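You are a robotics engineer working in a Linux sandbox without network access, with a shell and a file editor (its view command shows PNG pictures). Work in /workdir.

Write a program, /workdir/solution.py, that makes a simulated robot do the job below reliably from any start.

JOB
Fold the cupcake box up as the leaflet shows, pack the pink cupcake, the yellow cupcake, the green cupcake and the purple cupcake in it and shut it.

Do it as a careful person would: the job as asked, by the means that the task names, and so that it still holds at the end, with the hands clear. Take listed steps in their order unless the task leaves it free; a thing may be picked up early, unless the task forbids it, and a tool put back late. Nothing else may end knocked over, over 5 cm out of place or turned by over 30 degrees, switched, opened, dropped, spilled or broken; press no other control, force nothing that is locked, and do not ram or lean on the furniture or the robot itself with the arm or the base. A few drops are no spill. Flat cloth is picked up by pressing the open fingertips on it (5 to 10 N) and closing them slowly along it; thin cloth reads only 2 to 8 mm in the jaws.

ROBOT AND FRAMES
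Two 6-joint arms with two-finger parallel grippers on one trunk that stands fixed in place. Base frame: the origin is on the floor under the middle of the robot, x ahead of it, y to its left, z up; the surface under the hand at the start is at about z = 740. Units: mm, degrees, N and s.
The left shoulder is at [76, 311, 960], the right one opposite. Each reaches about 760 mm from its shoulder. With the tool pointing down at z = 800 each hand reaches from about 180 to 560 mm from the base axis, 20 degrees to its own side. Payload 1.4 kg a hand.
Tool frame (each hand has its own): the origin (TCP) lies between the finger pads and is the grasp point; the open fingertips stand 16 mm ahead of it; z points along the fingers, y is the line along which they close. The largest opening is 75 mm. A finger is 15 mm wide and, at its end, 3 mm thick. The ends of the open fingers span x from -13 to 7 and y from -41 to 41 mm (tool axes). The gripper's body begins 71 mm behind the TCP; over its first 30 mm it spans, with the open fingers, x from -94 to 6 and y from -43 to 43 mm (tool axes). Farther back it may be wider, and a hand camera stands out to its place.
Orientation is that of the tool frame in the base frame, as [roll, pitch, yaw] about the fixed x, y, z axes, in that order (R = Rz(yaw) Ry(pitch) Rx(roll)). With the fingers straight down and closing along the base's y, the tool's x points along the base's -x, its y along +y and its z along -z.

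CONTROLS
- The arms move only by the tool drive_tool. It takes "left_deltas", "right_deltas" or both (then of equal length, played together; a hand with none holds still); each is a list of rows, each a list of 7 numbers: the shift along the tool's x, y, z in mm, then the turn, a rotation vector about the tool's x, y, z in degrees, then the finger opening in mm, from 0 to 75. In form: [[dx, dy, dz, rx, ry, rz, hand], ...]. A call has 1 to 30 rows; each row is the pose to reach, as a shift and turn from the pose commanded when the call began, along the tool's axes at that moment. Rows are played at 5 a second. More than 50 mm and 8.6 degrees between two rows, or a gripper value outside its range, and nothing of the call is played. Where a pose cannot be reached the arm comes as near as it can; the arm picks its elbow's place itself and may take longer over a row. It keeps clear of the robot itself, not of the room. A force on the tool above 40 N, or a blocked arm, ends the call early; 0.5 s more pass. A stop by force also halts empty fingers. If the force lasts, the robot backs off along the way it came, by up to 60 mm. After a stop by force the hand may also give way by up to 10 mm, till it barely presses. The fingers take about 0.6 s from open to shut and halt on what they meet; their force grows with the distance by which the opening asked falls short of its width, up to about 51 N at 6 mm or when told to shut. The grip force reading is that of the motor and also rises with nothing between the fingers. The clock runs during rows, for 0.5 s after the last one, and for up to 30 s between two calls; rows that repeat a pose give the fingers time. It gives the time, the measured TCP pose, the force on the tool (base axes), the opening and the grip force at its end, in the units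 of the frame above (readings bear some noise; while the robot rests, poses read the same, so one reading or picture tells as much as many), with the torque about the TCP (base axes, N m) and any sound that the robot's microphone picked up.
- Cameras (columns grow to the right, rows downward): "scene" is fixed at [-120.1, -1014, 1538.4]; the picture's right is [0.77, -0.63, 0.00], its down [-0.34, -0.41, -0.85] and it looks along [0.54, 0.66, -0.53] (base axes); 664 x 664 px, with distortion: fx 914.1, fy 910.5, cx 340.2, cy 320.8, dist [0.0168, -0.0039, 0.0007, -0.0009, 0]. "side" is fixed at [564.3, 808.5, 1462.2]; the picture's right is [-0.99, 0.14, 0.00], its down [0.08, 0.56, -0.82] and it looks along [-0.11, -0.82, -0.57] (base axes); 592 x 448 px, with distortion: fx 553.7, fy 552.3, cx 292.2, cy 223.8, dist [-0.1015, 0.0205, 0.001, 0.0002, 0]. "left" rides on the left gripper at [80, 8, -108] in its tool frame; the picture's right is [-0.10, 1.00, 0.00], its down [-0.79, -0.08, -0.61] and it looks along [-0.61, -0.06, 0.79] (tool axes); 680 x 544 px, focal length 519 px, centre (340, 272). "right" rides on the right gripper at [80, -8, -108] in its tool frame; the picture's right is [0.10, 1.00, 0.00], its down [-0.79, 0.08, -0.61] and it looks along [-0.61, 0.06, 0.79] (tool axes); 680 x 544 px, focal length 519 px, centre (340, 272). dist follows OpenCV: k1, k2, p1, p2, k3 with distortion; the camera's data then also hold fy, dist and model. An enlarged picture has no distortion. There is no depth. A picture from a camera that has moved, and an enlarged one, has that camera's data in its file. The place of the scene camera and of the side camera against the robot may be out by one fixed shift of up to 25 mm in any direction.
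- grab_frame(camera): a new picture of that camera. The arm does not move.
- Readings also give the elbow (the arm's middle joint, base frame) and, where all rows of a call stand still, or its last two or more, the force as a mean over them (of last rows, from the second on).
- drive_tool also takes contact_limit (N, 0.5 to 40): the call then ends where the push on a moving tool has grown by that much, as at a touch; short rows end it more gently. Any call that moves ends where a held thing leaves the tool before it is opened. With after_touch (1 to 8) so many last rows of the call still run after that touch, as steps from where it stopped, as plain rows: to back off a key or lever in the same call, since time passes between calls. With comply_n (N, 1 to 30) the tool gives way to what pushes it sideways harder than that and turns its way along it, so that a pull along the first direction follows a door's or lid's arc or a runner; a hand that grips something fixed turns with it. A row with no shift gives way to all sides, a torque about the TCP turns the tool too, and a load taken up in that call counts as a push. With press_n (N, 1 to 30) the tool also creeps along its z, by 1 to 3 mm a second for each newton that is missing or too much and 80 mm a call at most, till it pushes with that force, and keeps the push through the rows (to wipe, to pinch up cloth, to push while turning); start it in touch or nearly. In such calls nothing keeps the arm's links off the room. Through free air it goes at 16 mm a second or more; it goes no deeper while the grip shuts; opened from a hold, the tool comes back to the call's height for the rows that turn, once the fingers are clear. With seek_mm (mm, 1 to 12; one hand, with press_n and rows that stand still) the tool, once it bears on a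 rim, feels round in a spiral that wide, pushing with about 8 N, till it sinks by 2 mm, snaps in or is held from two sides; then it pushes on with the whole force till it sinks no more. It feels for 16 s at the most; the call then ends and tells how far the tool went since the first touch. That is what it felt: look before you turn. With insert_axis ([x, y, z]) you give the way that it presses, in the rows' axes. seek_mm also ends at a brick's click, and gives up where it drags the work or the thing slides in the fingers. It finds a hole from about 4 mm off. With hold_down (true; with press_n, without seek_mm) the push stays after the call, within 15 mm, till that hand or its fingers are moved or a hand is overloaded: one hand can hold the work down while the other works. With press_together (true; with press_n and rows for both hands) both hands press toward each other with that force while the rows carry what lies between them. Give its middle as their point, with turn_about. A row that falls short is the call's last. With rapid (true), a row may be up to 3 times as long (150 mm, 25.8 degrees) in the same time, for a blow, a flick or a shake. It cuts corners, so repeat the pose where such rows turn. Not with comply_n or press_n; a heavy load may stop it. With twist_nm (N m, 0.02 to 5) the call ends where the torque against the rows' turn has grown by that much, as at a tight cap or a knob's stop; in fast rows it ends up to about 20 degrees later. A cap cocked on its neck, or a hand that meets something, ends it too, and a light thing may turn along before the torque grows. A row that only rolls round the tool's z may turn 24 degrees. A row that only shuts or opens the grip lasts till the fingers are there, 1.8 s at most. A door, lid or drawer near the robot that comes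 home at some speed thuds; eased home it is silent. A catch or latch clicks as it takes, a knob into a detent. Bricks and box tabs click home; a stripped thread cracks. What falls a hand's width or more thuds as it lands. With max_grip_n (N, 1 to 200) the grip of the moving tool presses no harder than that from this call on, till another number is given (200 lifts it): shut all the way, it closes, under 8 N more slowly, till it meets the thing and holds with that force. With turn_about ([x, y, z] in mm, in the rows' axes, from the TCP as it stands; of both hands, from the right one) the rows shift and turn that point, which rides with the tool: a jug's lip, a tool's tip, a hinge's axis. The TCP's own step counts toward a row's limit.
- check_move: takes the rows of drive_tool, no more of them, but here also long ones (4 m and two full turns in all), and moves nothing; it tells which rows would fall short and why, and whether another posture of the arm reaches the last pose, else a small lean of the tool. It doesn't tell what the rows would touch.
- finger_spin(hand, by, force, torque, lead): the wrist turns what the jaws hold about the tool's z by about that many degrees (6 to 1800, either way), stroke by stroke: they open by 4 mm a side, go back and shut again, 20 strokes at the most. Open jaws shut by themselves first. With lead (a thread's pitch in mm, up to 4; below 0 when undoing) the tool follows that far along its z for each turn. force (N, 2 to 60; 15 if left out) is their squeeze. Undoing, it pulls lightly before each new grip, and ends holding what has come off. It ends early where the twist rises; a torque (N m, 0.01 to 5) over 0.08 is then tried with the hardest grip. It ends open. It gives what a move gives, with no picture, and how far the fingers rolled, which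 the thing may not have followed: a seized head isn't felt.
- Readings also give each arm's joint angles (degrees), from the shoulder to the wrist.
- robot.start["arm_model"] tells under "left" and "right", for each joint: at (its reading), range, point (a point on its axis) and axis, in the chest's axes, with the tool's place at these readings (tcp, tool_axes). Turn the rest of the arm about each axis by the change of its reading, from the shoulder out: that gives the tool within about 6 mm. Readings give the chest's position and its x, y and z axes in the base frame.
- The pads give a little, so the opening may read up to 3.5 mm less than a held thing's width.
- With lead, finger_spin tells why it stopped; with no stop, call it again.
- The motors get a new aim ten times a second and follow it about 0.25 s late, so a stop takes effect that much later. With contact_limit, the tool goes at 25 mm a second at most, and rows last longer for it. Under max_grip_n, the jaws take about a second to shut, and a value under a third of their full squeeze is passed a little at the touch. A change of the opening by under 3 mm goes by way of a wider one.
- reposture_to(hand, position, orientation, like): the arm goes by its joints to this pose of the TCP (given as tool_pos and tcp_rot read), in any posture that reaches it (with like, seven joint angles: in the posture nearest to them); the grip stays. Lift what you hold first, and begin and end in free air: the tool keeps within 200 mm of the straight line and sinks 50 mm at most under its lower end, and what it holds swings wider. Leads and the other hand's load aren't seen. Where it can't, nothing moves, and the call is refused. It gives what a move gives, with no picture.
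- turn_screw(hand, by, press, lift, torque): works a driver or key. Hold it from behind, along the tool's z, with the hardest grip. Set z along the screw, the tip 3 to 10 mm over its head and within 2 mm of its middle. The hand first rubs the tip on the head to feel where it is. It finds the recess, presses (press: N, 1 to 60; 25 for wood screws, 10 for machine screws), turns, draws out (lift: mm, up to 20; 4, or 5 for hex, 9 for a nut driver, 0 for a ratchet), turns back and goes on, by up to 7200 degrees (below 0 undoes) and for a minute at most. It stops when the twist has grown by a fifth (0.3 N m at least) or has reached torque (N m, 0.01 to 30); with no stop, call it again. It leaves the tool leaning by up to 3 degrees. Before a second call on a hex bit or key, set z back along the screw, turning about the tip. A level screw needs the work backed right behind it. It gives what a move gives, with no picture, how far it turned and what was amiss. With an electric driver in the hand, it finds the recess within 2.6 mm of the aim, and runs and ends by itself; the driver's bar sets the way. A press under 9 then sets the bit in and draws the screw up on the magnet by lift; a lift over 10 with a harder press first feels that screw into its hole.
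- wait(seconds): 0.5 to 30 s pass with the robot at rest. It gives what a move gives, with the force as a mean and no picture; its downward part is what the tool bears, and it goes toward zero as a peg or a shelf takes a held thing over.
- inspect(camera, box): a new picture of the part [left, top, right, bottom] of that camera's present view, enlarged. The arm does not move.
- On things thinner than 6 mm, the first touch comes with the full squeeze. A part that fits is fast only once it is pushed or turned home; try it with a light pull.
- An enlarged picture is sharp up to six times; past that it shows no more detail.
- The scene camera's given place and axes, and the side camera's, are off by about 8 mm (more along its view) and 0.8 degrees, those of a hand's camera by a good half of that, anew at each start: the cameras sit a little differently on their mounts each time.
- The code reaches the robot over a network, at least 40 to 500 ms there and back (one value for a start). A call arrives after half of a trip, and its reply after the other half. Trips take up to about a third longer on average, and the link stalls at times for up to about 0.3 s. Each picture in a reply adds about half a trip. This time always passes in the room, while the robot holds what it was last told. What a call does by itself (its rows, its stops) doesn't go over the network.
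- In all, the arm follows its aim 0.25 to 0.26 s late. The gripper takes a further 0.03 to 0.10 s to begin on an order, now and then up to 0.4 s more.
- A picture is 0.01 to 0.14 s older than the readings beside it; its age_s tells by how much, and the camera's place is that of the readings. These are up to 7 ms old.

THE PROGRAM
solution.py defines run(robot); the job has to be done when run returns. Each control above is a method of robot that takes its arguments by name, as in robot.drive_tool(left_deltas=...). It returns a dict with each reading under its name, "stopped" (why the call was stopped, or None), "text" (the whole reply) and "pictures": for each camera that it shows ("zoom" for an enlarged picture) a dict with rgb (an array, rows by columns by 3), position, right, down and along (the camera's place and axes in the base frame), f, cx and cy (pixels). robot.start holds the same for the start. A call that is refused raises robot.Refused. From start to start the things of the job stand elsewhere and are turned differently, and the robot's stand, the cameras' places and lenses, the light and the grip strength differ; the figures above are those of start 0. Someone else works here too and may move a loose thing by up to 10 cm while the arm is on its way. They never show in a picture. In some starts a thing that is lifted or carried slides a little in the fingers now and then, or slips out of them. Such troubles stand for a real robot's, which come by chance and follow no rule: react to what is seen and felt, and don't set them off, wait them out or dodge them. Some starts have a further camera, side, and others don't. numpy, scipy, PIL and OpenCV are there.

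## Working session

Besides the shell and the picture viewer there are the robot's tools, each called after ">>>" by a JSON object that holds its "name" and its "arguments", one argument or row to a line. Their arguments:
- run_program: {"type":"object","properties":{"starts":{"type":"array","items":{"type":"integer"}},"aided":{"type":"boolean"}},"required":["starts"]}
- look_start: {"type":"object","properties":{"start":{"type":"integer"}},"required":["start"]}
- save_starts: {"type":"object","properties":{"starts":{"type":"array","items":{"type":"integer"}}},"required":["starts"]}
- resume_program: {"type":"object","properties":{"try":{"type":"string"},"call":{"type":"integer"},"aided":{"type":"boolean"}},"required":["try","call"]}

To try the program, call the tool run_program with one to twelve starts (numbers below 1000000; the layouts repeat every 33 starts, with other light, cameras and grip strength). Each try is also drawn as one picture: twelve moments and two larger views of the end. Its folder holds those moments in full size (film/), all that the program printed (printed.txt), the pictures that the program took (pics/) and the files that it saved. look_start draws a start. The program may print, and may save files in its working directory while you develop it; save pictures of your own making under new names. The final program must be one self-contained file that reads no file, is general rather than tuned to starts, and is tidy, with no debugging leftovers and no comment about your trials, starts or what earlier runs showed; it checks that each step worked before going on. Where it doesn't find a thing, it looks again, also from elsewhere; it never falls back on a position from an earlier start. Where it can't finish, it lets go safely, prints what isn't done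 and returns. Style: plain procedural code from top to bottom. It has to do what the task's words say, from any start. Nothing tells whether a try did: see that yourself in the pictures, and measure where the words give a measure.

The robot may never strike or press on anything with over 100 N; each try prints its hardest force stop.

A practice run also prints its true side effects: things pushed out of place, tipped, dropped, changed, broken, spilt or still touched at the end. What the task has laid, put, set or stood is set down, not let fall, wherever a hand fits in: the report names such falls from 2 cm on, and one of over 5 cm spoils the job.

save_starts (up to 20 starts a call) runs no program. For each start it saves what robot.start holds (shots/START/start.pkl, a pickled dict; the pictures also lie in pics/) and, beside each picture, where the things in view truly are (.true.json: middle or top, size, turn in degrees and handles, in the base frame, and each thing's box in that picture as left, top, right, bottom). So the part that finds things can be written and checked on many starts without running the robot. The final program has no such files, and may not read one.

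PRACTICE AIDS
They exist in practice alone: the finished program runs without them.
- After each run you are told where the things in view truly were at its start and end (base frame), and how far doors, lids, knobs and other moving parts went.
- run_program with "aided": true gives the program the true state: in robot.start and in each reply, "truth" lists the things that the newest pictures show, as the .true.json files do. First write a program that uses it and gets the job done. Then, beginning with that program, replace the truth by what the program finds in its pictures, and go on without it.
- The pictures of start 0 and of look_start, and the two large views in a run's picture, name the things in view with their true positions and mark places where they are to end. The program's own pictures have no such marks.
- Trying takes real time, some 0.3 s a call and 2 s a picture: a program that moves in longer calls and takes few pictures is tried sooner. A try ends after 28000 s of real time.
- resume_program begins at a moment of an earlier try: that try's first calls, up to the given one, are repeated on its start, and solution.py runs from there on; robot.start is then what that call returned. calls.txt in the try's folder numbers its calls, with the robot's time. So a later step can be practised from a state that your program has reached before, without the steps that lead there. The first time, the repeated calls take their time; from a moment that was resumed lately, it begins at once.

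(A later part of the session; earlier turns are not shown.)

```bash
cd /workdir && wc -l src/*.py dev/h.py dev/dry.py && cat mk.sh dry.sh && nproc && cat src/a_kin.py src/b_box.py
```

```text
  141 src/a_kin.py
   51 src/b_box.py
  205 src/c_arm.py
  256 src/d_see.py
   89 src/d_tab.py
  159 src/e_plan.py
  452 src/f_act.py
  142 src/f_cake.py
  280 src/f_job.py
   19 src/f_k_look.py
   75 dev/h.py
   44 dev/dry.py
 1913 total
#!/bin/bash
cd /workdir; cat src/[a-f]*.py dev/h.py "$@" > solution.py; python -m py_compile solution.py
#!/bin/bash
cd /workdir; export OMP_NUM_THREADS=1 OPENBLAS_NUM_THREADS=1
(python dev/dry.py "[$1]" & python dev/dry.py "[$2]"; wait) | grep -v Trying | sort -n
for s in $(echo $1,$2 | tr ',' ' '); do echo "--$s carries $(grep -c carried dev/dry/$s.txt) $(grep -h 'TROUBLE\|FAILED\|!!' dev/dry/$s.txt | tr -s ' ' | tr '\n' ';' | cut -c1-300)"; done
2
import math

import cv2
import numpy as np
from scipy import ndimage
from scipy.optimize import least_squares
from scipy.spatial.transform import Rotation

TABLE_Z = 740.0
X, Y, UP = np.eye(3)
SIDE = {"left": 1.0, "right": -1.0}
OTHER = {"left": "right", "right": "left"}


# ---------------------------------------------------------------- poses

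def unit(v):
    v = np.asarray(v, float)
    return v / np.linalg.norm(v)


def rot(vector):
    """Rotation matrix of a rotation vector given in degrees."""
    return cv2.Rodrigues(np.radians(np.asarray(vector, float)))[0]


def rot_vector(R):
    return np.degrees(Rotation.from_matrix(R).as_rotvec())


def pose(R, p):
    T = np.zeros(np.shape(R)[:-2] + (4, 4))
    T[..., :3, :3], T[..., :3, 3], T[..., 3, 3] = R, p, 1.0
    return T


def shift(d):
    return pose(np.eye(3), d)


def turn(point, vector):
    """The turn by a rotation vector about an axis through the point."""
    R = rot(vector)
    return pose(R, np.asarray(point, float) - R @ np.asarray(point, float))


def inverse(T):
    return pose(T[:3, :3].T, -T[:3, :3].T @ T[:3, 3])


def apply(T, points):
    return np.asarray(points, float) @ T[:3, :3].T + T[:3, 3]


def between(A, B, t):
    return pose(A[:3, :3] @ rot(t * rot_vector(A[:3, :3].T @ B[:3, :3])), A[:3, 3] * (1 - t) + B[:3, 3] * t)


def wrap(angle):
    return (angle + 180.0) % 360.0 - 180.0


def sin(angle):
    return math.sin(math.radians(angle))


def cos(angle):
    return math.cos(math.radians(angle))


def heading(angle):
    return X * cos(angle) + Y * sin(angle)


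def bearing(v):
    return math.degrees(math.atan2(v[1], v[0]))


def tool(tip, along, camera):
    """The tool pose with the fingertips at tip, pointing along, and the camera on the given side."""
    z = unit(along)
    x = unit(np.asarray(camera, float) - z * (z @ camera))
    return pose(np.stack([x, np.cross(z, x), z], 1), np.asarray(tip, float) - 16.0 * z)


def tip_of(T):
    return T[..., :3, 3] + 16.0 * T[..., :3, 2]


# ---------------------------------------------------------------- the arms' geometry

LOW = np.array([-148.0, -88.0, 2.0, -88.0, 2.0, -118.0])
HIGH = np.array([173.0, 118.0, 175.0, 88.0, 178.0, 118.0])


def shoulder(hand):
    return np.array([60.0, 300.0 * SIDE[hand], 960.0])


def joint_angles(hand, T):
    """Joint angles (elbow up) for a tool pose or an array of them; the elbow is straight where out of reach."""
    s = SIDE[hand]
    x, z = T[..., :3, 0], T[..., :3, 2]
    w = T[..., :3, 3] - 166.2 * z - 44.2 * x - shoulder(hand)
    azimuth = np.arctan2(w[..., 1], w[..., 0])
    radial = np.stack([np.cos(azimuth), np.sin(azimuth), 0 * azimuth], -1)
    pitch = np.arctan2((z * radial).sum(-1), z[..., 2]) % (2 * np.pi)
    r = np.hypot(w[..., 0], w[..., 1]) - 20.0 - 74.0 * np.sin(pitch)
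    h = w[..., 2] - 74.0 * np.cos(pitch)
    elbow = np.arccos(np.clip((r * r + h * h - 264.0 ** 2 - 252.2 ** 2) / (2 * 264.0 * 252.2), -1, 1))
    lean = np.arctan2(r, h) - np.arctan2(252.2 * np.sin(elbow), 264.0 + 252.2 * np.cos(elbow))
    elbow = elbow + np.radians(13.75)
    swing = np.arcsin(np.clip((z * np.cross(UP, radial)).sum(-1), -1, 1))
    x0 = np.cos(pitch)[..., None] * radial - np.sin(pitch)[..., None] * UP
    roll = np.arctan2((x * np.cross(z, x0)).sum(-1), (x * x0).sum(-1))
    return np.degrees(np.stack([-s * azimuth, lean, elbow, pitch - lean - elbow, s * swing + np.pi / 2, -s * roll], -1))


def chain(hand, q):
    """The tool pose for joint angles (or an array of them), with a point on each joint's axis and the axes."""
    s = SIDE[hand]
    q = np.moveaxis(np.radians(q), -1, 0)[..., None]
    radial = X * np.cos(q[0]) - s * Y * np.sin(q[0])
    lateral = Y * np.cos(q[0]) + s * X * np.sin(q[0])

    def leaning(angle):
        return radial * np.sin(angle) + UP * np.cos(angle)

    pitch, swing, roll = q[1] + q[2] + q[3], s * (q[4] - np.pi / 2), -s * q[5]
    root = shoulder(hand) + 20.0 * radial
    elbow = root + 264.0 * leaning(q[1])
    wrist = elbow + 252.2 * leaning(q[1] + q[2] - np.radians(13.75))
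    swivel = wrist + 74.0 * leaning(pitch)
    x0 = leaning(pitch + np.pi / 2)
    y0 = lateral * np.cos(swing) - leaning(pitch) * np.sin(swing)
    z = leaning(pitch) * np.cos(swing) + lateral * np.sin(swing)
    x = x0 * np.cos(roll) + y0 * np.sin(roll)
    y = y0 * np.cos(roll) - x0 * np.sin(roll)
    return (pose(np.stack([x, y, z], -1), swivel + 166.2 * z + 44.2 * x),
            np.stack([root - 20.0 * radial, root, elbow, wrist, swivel, swivel], -2),
            np.stack([0 * z - s * UP, lateral, lateral, lateral, -s * x0, -s * z], -2))


# ---------------------------------------------------------------- the box

CARD = 3.0


def box_panels():
    """Each panel's parent, a point of its crease, the way out from the crease and its outline, as it lies flat."""
    def symmetric(half):
        return half + [(-x, y) for x, y in half[::-1]]

    panels = {
        "base": (None, (0, 0), X, symmetric([(76.5, -81.5), (76.5, 81.5)])),
        "front": ("base", (0, -81.5), -Y, symmetric([(74.1, -134.7), (74.1, -81.5)])),
        "rim": ("front", (0, -134.7), -Y, symmetric([(74.1, -141.4), (74.1, -134.7)])),
        "inner": ("rim", (0, -141.4), -Y, symmetric([(24, -193.7), (26, -196.7), (58, -196.7), (60, -193.7),
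                                                     (71.2, -193.7), (74.1, -141.4)])),
        "back": ("base", (0, 81.5), Y, symmetric([(74.1, 81.5), (74.1, 134.8)])),
        "lid": ("back", (0, 134.8), Y, symmetric([(72, 134.8), (72, 288)])),
        "flap": ("lid", (0, 288), Y, symmetric([(67.8, 288), (55.9, 333.5)]))}
    ear = [(80, 78), (128.1, 78), (128.1, 119), (118.3, 138.7), (80, 138.7)]
    wing = [(72, 140.8), (82, 143.2), (91, 149.4), (99.6, 159.2), (108.2, 172), (117.5, 190), (117.5, 264), (72, 282)]
    for name, s in (("right", 1), ("left", -1)):
        def mirrored(outline, t=1):
            return [(s * x, t * y) for x, y in outline][::s * t]

        panels[name + " side"] = ("base", (s * 76.5, 0), s * X, mirrored([(76.5, -78), (130, -78), (130, 78), (76.5, 78)]))
        panels[name + " front ear"] = (name + " side", (s * 104, -78), -Y, mirrored(ear, -1))
        panels[name + " back ear"] = (name + " side", (s * 104, 78), Y, mirrored(ear))
        panels[name + " wing"] = ("lid", (s * 72, 227), s * X, mirrored(wing))
    return {name: {"parent": parent, "crease": np.array([*point, CARD / 2]), "out": out, "axis": np.cross(out, UP),
                   "outline": np.array([(x, y, CARD / 2) for x, y in outline])}
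            for name, (parent, point, out, outline) in panels.items()}


PANELS = box_panels()
CREASES = [name for name in PANELS if name != "base"]


def place_pose(place):
    """The pose of the box's base for a place (x, y, turn) on the table."""
    return pose(rot(UP * place[2]), [place[0], place[1], TABLE_Z])


def folded(name, angles):
    """The pose that takes a panel from lying flat to where these crease angles put it."""
    panel = PANELS[name]
    if panel["parent"] is None:
        return np.eye(4)
    return folded(panel["parent"], angles) @ turn(panel["crease"], panel["axis"] * angles.get(name, 0.0))
```

```bash
cd /workdir && cat src/c_arm.py src/e_plan.py
```

```text
# ---------------------------------------------------------------- moving the arms

STIFFNESS = np.array([80.0, 80.0, 80.0, 10.0, 10.0, 10.0])  # N m per radian
OPEN = 75.0
NO_FORCE = np.zeros(3)
ROLLS = np.array([rot(UP * angle) for angle in range(-120, 121, 20)])
ARM = {}
CAMERAS = {}  # the first picture of each camera


class Trouble(Exception):
    """A step did not go as it should."""


def step(T, opening, force=NO_FORCE, finger=0.0):
    """A tool pose and opening, with the force to exert at the tips' middle or (finger +-1) at one tip."""
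    return T, float(opening), np.asarray(force, float), float(finger)


def moved(B, steps):
    return [step(B @ T, opening, B[:3, :3] @ force, finger) for T, opening, force, finger in steps]


def read_pose(reading, hand):
    R = Rotation.from_euler("xyz", reading[hand + "_tcp_rot"], degrees=True).as_matrix()
    return pose(R, reading[hand + "_tool_pos"])


def camera_pose(picture):
    return pose(np.stack([picture["right"], picture["down"], picture["along"]], 1), picture["position"])


def start_arms(robot):
    CAMERAS.update(robot.start["pictures"])
    for hand in SIDE:
        T = read_pose(robot.start, hand)
        mount = inverse(T) @ camera_pose(CAMERAS[hand])
        ARM[hand] = {"aim": T, "step": step(T, OPEN), "reading": robot.start, "offsets": np.zeros(6),
                     "base": np.eye(4), "given mount": mount, "mount": mount, "fingers": None, "watches": None}


def joints_at(hand, T):
    return joint_angles(hand, inverse(ARM[hand]["base"]) @ T)


def corrected(hand, T):
    """The true pose for a pose as it is read."""
    return ARM[hand]["base"] @ chain(hand, joint_angles(hand, T) + ARM[hand]["offsets"])[0]


# Balls (tool x, y, z) that cover the camera and the gripper, and the radii of these and of the arm's balls.
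HULL = np.array([[88.0, 0.0, -118.0], [-44.0, 0.0, -115.0], [-80.0, 55.0, -80.0], [-80.0, -55.0, -80.0],
                 [-5.0, 35.0, -80.0], [-5.0, -35.0, -80.0], [-12.0, 0.0, -40.0]])
RADII = np.array([28.0, 42.0, 20.0, 20.0, 16.0, 16.0, 22.0, 58.0, 42.0, 48.0, 36.0, 42.0, 58.0, 42.0])


def arm_balls(hand, q):
    """The middles of the balls that cover an arm, from the hand to the shoulder."""
    T, points, axes = chain(hand, q)
    root, elbow, wrist, swivel = (points[..., i, :] for i in range(1, 5))
    knee = elbow * 0.75 + wrist * 0.25 + np.cross(wrist - elbow, axes[..., 2, :]) * 0.18
    links = [swivel + 38.0 * SIDE[hand] * axes[..., 4, :], swivel, wrist * 1.05 - elbow * 0.05, (wrist + knee) / 2,
             knee, elbow, elbow * 0.6 + root * 0.4]
    hull = HULL @ np.swapaxes(T[..., :3, :3], -1, -2) + T[..., None, :3, 3]
    return np.concatenate([hull, np.stack(links, -2)], -2)


def joint_margin(hand, q):
    """How far joint angles are from their limits (degrees), and the arm from the robot's shoulder plate (in 2 mm)."""
    balls = arm_balls(hand, q)[..., :10, :]
    plate = np.hypot(np.maximum(balls[..., 0] - 165.0, 0.0), np.maximum(balls[..., 2] - 920.0, 0.0)) - RADII[:10]
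    return np.minimum(np.minimum(q - LOW, HIGH - q).min(-1), np.minimum(q[..., 2] - 26.0, plate.min(-1)) / 2)


def reach_margin(hand, T):
    q = joints_at(hand, T)
    return np.minimum(joint_margin(hand, q), (arm_balls(hand, q)[..., 2] - RADII - TABLE_Z).min(-1))


def arms_gap(left, right):
    """The least distance between the arms, for two sets of their balls."""
    distances = np.linalg.norm(left.reshape(-1, len(RADII), 1, 1, 3) - right.reshape(-1, len(RADII), 3), axis=-1)
    return (distances - RADII[:, None, None] - RADII).min()


def tool_pose(hand):
    return corrected(hand, read_pose(ARM[hand]["reading"], hand))


def jaw_gap(hand):
    return ARM[hand]["reading"][hand + "_opening"]


def give(hand, target):
    """How far each joint gives way under the force of a step (or of arrays of steps)."""
    T, opening, force, finger = target
    T, points, axes = chain(hand, joints_at(hand, T))
    contact = tip_of(T) + T[..., :3, 1] * np.asarray(finger * opening / 2)[..., None]
    return np.degrees((np.cross(axes, contact[..., None, :] - points) * force[..., None, :]).sum(-1) / 1000.0 / STIFFNESS)


def aim_for(hand, target):
    """The pose to command: the joints are springs, so a force is asked for by aiming beyond the contact."""
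    return chain(hand, joints_at(hand, target[0]) + give(hand, target) - ARM[hand]["offsets"])[0]


def blend(a, b, t):
    return step(between(a[0], b[0], t), *(u * (1 - t) + v * t for u, v in zip(a[1:], b[1:])))


def stay_clear(robot, hand, others):
    """Swings a hand that only watches further out, if it is in the way of these poses of the other."""
    if ARM[hand]["watches"] is not None:
        balls = arm_balls(hand, joint_angles(hand, ARM[hand]["aim"]))
        if arms_gap(balls, arm_balls(OTHER[hand], joint_angles(OTHER[hand], others))) < 50.0:
            spot = np.array([140.0, 540.0 * SIDE[hand], 1000.0])
            travel(robot, hand, step(tool(spot, -UP, shoulder(hand) - spot), OPEN))
            ARM[hand]["watches"] = spot


def drive_together(robot, plans, pace=1.0, rest=0, **options):
    """Takes each hand through its steps; pace 1 is as fast as rows may go, and rest rows follow at the end."""
    rows = [{hand: (ARM[hand]["aim"], ARM[hand]["step"]) for hand in plans}]
    for targets in zip(*plans.values()):
        last = rows[-1]
        moves = [inverse(last[hand][0]) @ aim_for(hand, target) for hand, target in zip(plans, targets)]
        size = max(max(np.linalg.norm(D[:3, 3]) / 42.0, np.linalg.norm(rot_vector(D[:3, :3])) / 7.2) for D in moves)
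        count = math.ceil(max(size, 0.01) / pace)
        for i in range(count):
            steps = {hand: blend(last[hand][1], target, (i + 1) / count) for hand, target in zip(plans, targets)}
            rows.append({hand: (aim_for(hand, steps[hand]), steps[hand]) for hand in plans})
    rows += [rows[-1]] * rest
    for hand in plans:
        stay_clear(robot, OTHER[hand], np.array([row[hand][0] for row in rows]))
    for first in range(1, len(rows), 24):
        part = rows[first:first + 24]
        for hand in plans:
            deltas = [(inverse(ARM[hand]["aim"]) @ row[hand][0], row[hand][1][1]) for row in part]
            options[hand + "_deltas"] = [[*D[:3, 3].tolist(), *rot_vector(D[:3, :3]).tolist(), opening] for D, opening in deltas]
            ARM[hand]["aim"], ARM[hand]["step"] = part[-1][hand]
            ARM[hand]["watches"] = None
        reading = robot.drive_tool(**options)
        for arm in ARM.values():
            arm["reading"] = reading
        BOX["clicks"] += reading["text"].count("click")
        if reading["stopped"] or "would meet" in reading["text"] or "out of reach" in reading["text"]:
            for hand, arm in ARM.items():
                arm["aim"], arm["step"] = read_pose(reading, hand), step(tool_pose(hand), arm["step"][1])
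            raise Trouble("an arm was held up: %s" % (reading["stopped"] or "it fell short"))


def drive(robot, hand, steps, pace=1.0, rest=0, **options):
    drive_together(robot, {hand: steps}, pace, rest, **options)


def raised(hand, T, height):
    """The pose with its tips at least this high, turned as far as the joints' limits demand."""
    for _ in range(3):
        T = shift(UP * max(0.0, TABLE_Z + height - tip_of(T)[2])) @ T
        T = ARM[hand]["base"] @ chain(hand, np.clip(joints_at(hand, T), LOW + [6, 6, 26, 6, 6, 6], HIGH - 6.0))[0]
    return T


def route(hand, start, end, height):
    """Poses from start up to a height, across by the joints, and to above end."""
    a, b = (joints_at(hand, raised(hand, T, height)) for T in (start, end))
    count = max(1, math.ceil(np.abs(b - a).max() / 20.0))
    return [raised(hand, ARM[hand]["base"] @ chain(hand, a + (b - a) * i / count)[0], height) for i in range(count + 1)]


def travel(robot, hand, target):
    T, opening = ARM[hand]["step"][:2]
    poses = route(hand, T, target[0], max(120.0, box_points(BOX["angles"])[:, 2].max() + 45.0))
    drive(robot, hand, [step(poses[0], opening)] + [step(P, target[1]) for P in poses[1:]] + [target])


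def aimed(hand, eye, target):
    """Tool poses whose camera stands at the eye and sees the target just above the gap between the fingers."""
    along = unit(target - eye)
    right = unit(np.cross(X + UP, along))
    return pose(np.stack([right, np.cross(along, right), along], 1) @ ROLLS @ rot(-X * 14.0), eye) @ inverse(ARM[hand]["mount"])


def parked(hand, target):
    """A high pose on the hand's own side that looks at the target and, if it can be, hides it from no fixed camera."""
    poses = np.vstack([aimed(hand, np.array([x, y * SIDE[hand], z]), target)
                       for x in (210.0, 270.0, 330.0) for y in (400.0, 480.0, 560.0) for z in (1060.0, 1100.0, 1140.0, 1180.0)])
    balls, tips = arm_balls(hand, joints_at(hand, poses)), tip_of(poses)
    merit = 40.0 * np.minimum(reach_margin(hand, poses), 6.0) + tips[:, 2] + 3.0 * np.minimum(tips[:, 2], TABLE_Z + 270.0)
    merit += 2.0 * np.minimum(tips[:, 1] * SIDE[hand], 340.0)
    for camera in CAMERAS.keys() - ARM.keys():
        sight = unit(CAMERAS[camera]["position"] - target)
        merit += (np.linalg.norm(np.cross(balls - target, sight), axis=-1) - RADII).min(1).clip(0.0, 170.0) / 2
    return raised(hand, poses[merit.argmax()], 0.0)


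def park(robot, hand, target=None):
    """Takes a hand out of the way, where it looks at the target, or else at the box."""
    if target is None:
        target = apply(place_pose(BOX["place"]), box_points(BOX["angles"]).mean(0))
    if ARM[hand]["watches"] is None or np.linalg.norm(ARM[hand]["watches"] - target) > 70.0:
        travel(robot, hand, step(parked(hand, target), OPEN))
        ARM[hand]["watches"] = target


# ---------------------------------------------------------------- choosing where and how to work

# A motion is a list of phases, a phase a list of steps, all in the frame of the box's base.
# A task is a list of the motions that one hand could do, or two such lists: the worker's and the helper's.

BOX = {"place": None, "angles": {}, "clicks": 0, "aside": set(), "goal": np.zeros(3), "shunned": []}


def stacked(motions):
    rows = [[s for phase in motion for s in phase] for motion in motions]
    return [np.array([[s[i] for s in row] for row in rows]) for i in range(4)] + [sum(map(len, motions[0][:5]))]


def room_around(balls, cakes=None):
    """How far an arm's balls are from the table, the things that stand about and the cupcakes."""
    height = balls[..., 2] - TABLE_Z
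    room = np.minimum(height, map_value("tall", balls) + 0.4 * height - 20.0)
    for cake in CAKES.values() if cakes is None else cakes:
        room = np.minimum(room, np.linalg.norm(balls - cake - UP * CAKE, axis=-1) - CAKE)
    return room - RADII


def ease(hand, stack, B, cakes=None):
    """For each motion, how far it stays from all that limits the arm, and the balls of the arm along it."""
    T, force = B @ stack[0], stack[2] @ B[:3, :3].T
    q = joints_at(hand, T)
    margin = np.minimum(q - LOW, HIGH - q).min((-1, -2))
    margin = np.minimum(margin, (q[..., 2].min(-1) - 26.0) / 2)
    balls = np.zeros((len(q), 2 * q.shape[1], len(RADII), 3))
    near = margin > 0
    if near.any():
        q, bend = q[near], give(hand, (T[near], stack[1][near], force[near], stack[3][near]))
        q = np.concatenate([q, q + bend - ARM[hand]["offsets"]], 1)
        balls[near] = arm_balls(hand, q)
        room = room_around(balls[near][:, :T.shape[1]], cakes)
        strain = np.abs(bend).max((-1, -2))
        margin[near] = np.min([joint_margin(hand, q).min(-1), room.min((-1, -2)), 4.0 * (15.0 - strain)], axis=0).clip(max=16.0) - 0.1 * strain
    return margin, balls[:, np.arange(balls.shape[1]) % T.shape[1] < stack[4]]


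def best_way(stacks, B, workers):
    """The margin, the worker and the motion of each hand that suit a task best with the box at B."""
    best = (-99.0, None, None)
    for worker in workers:
        margin, balls = ease(worker, stacks[0], B)
        if len(stacks) == 1 or margin.max() <= max(best[0], 0.0):
            best = max(best, (margin.max() - 50.0 * (len(stacks) - 1), worker, [margin.argmax()]), key=lambda way: way[0])
            continue
        other, other_balls = ease(OTHER[worker], stacks[1], B)
        for i in np.argsort(-margin)[:6]:
            for j in np.argsort(-other):
                if min(margin[i], other[j]) <= max(best[0], 0.0):
                    break
                gap = arms_gap(balls[i], other_balls[j]) / 3.0 - 10.0
                best = max(best, (min(margin[i], other[j], gap), worker, [i, j]), key=lambda way: way[0])
    return best


def box_points(angles, names=PANELS):
    return np.vstack([apply(folded(name, angles), PANELS[name]["outline"]) for name in names])


def box_room(places, resting=np.zeros((0, 3))):
    """For each place, how far the box is from other things, and it and the resting points from the table's edge."""
    places = np.asarray(places, float)
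    turns = np.exp(1j * np.radians(places[..., 2:]))

    def at(points):
        spots = (points[:, 0] + 1j * points[:, 1]) * turns + places[..., :1] + 1j * places[..., 1:2]
        return np.stack([spots.real, spots.imag], -1)

    outline = np.vstack([box_points(BOX["angles"]), [[x, y, 0] for x in (-72, 0, 72) for y in range(-50, 100, 40)],
                         apply(folded("lid", BOX["angles"]), [[x, y, 0] for x in (-72, 0, 72) for y in range(150, 300, 40)])])
    points = at(outline)
    reach = 570.0 - np.hypot(places[..., 0] - 60.0, np.abs(places[..., 1]) - 300.0)
    clear = map_value("tall", points)
    for cake in (spot for colour, spot in CAKES.items() if not packed(colour)):
        clear = np.minimum(clear, np.hypot(points[..., 0] - cake[0], points[..., 1] - cake[1]) - CAKE)
    return np.min([clear.min(-1) - 15.0, (points[..., 0] - 130.0 - 55.0 * (outline[:, 2] > 80.0)).min(-1), reach,
                   map_value("table", at(np.vstack([resting, [[-30, -20, 0], [30, -20, 0], [0, 110, 0]]]))).min(-1) - 10.0], axis=0)


GRID_CORNER, GRID_STEP = np.array([240.0, -480.0, 0.0]), np.array([40.0, 40.0, 15.0])
GRID = np.indices((11, 22, 24)).transpose(1, 2, 3, 0) * GRID_STEP + GRID_CORNER


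def way_length(a, b):
    return np.linalg.norm((b - a) * [1, 1, 3], axis=-1)


def way_to(goal, room):
    """The places through which the box can slide to the goal, with one corner at most; None if there is no way."""
    here = BOX["place"]

    def free(a, b, shares):
        cells = (a[..., None, :] + (b - a)[..., None, :] * shares[:, None] - GRID_CORNER) / GRID_STEP
        cells[..., 2] %= 24
        return ndimage.map_coordinates(room, np.moveaxis(cells, -1, 0), order=1, mode="nearest").min(-1)

    least = min(free(here, here, np.zeros(1)) - 2.0, 0.0)
    corners = np.vstack([here, GRID[room[..., :24] > 0]])
    corners[:, 2] = here[2] + wrap(corners[:, 2] - here[2])
    goals = np.column_stack([np.tile(goal[:2], (len(corners), 1)), corners[:, 2] + wrap(goal[2] - corners[:, 2])])
    shares = np.linspace(0.0, 1.0, 13)
    good = np.minimum(free(here, corners, shares), free(corners, goals, shares)) >= least
    if not good.any():
        return None
    i = np.where(good, way_length(here, corners) + way_length(corners, goals) + 100.0 * (np.arange(len(good)) > 0), np.inf).argmin()
    return [corners[i], goals[i]][int(i == 0):]


def best_place(tasks, resting, suits=None):
    """The way to the nearest place where each of these tasks is easy; None if there is none."""
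    here = BOX["place"]
    stacks = [[stacked(motions) for motions in task] for task in tasks]
    room = box_room(GRID).clip(max=30.0)
    room = np.concatenate([room, room[..., :1]], -1)
    places = np.vstack([here, GRID[box_room(GRID, resting) > 0]])
    places[:, 2] = here[2] + wrap(places[:, 2] - here[2])
    costs = way_length(here, places) / 120.0 + 2.0
    costs[0] = 0.0 if box_room(here, resting) > -10 else 50.0
    for place in BOX["shunned"]:
        costs += 12.0 * (way_length(np.column_stack([places[:, :2], place[2] + wrap(places[:, 2] - place[2])]), place) < 70.0)
    if not walls_to_hold():
        costs[1:] += np.maximum(np.linalg.norm(places[1:, :2] - WORK[:2], axis=1) - 80.0, 0.0) / 15.0
    if suits is not None:
        costs += 50.0 * ~suits(places)
    best = (-30.0, None)
    for i in np.argsort(costs):
        if 12.0 - costs[i] < best[0]:
            break
        merit = 12.0
        for stack in stacks:
            if merit - costs[i] > best[0] and merit > 0:
                merit = min(merit, best_way(stack, place_pose(places[i]), SIDE)[0])
        if merit > 2.0 and merit - costs[i] > best[0]:
            way = way_to(places[i], room) if i else []
            best = best if way is None else (merit - costs[i], way)
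    return best[1]


def cost_of(task):
    """How hard a task is with the box where it is, or a short way off."""
    stacks = [stacked(motions) for motions in task]
    shifts = np.array([[0, 0, 0], [0, 0, 30], [0, 0, -30], [0, 0, 60], [0, 0, -60]])
    places = [BOX["place"]] + [np.r_[WORK[:2], BOX["place"][2]] + change for change in shifts]
    return next((i for i, place in enumerate(places) if best_way(stacks, place_pose(place), SIDE)[0] > 4.0), len(places))


def prepare(task, workers=SIDE):
    """The worker and the motions, in the robot's frame, for a task with the box where it is."""
    B = place_pose(BOX["place"])
    margin, worker, chosen = best_way([stacked(motions) for motions in task], B, workers)
    log("   way", worker, [int(i) for i in chosen or []], "margin %.0f" % margin)
    if margin < 0:
        raise Trouble("the box is out of reach")
    return (worker, *([moved(B, phase) for phase in motions[i]] for motions, i in zip(task, chosen)))
```

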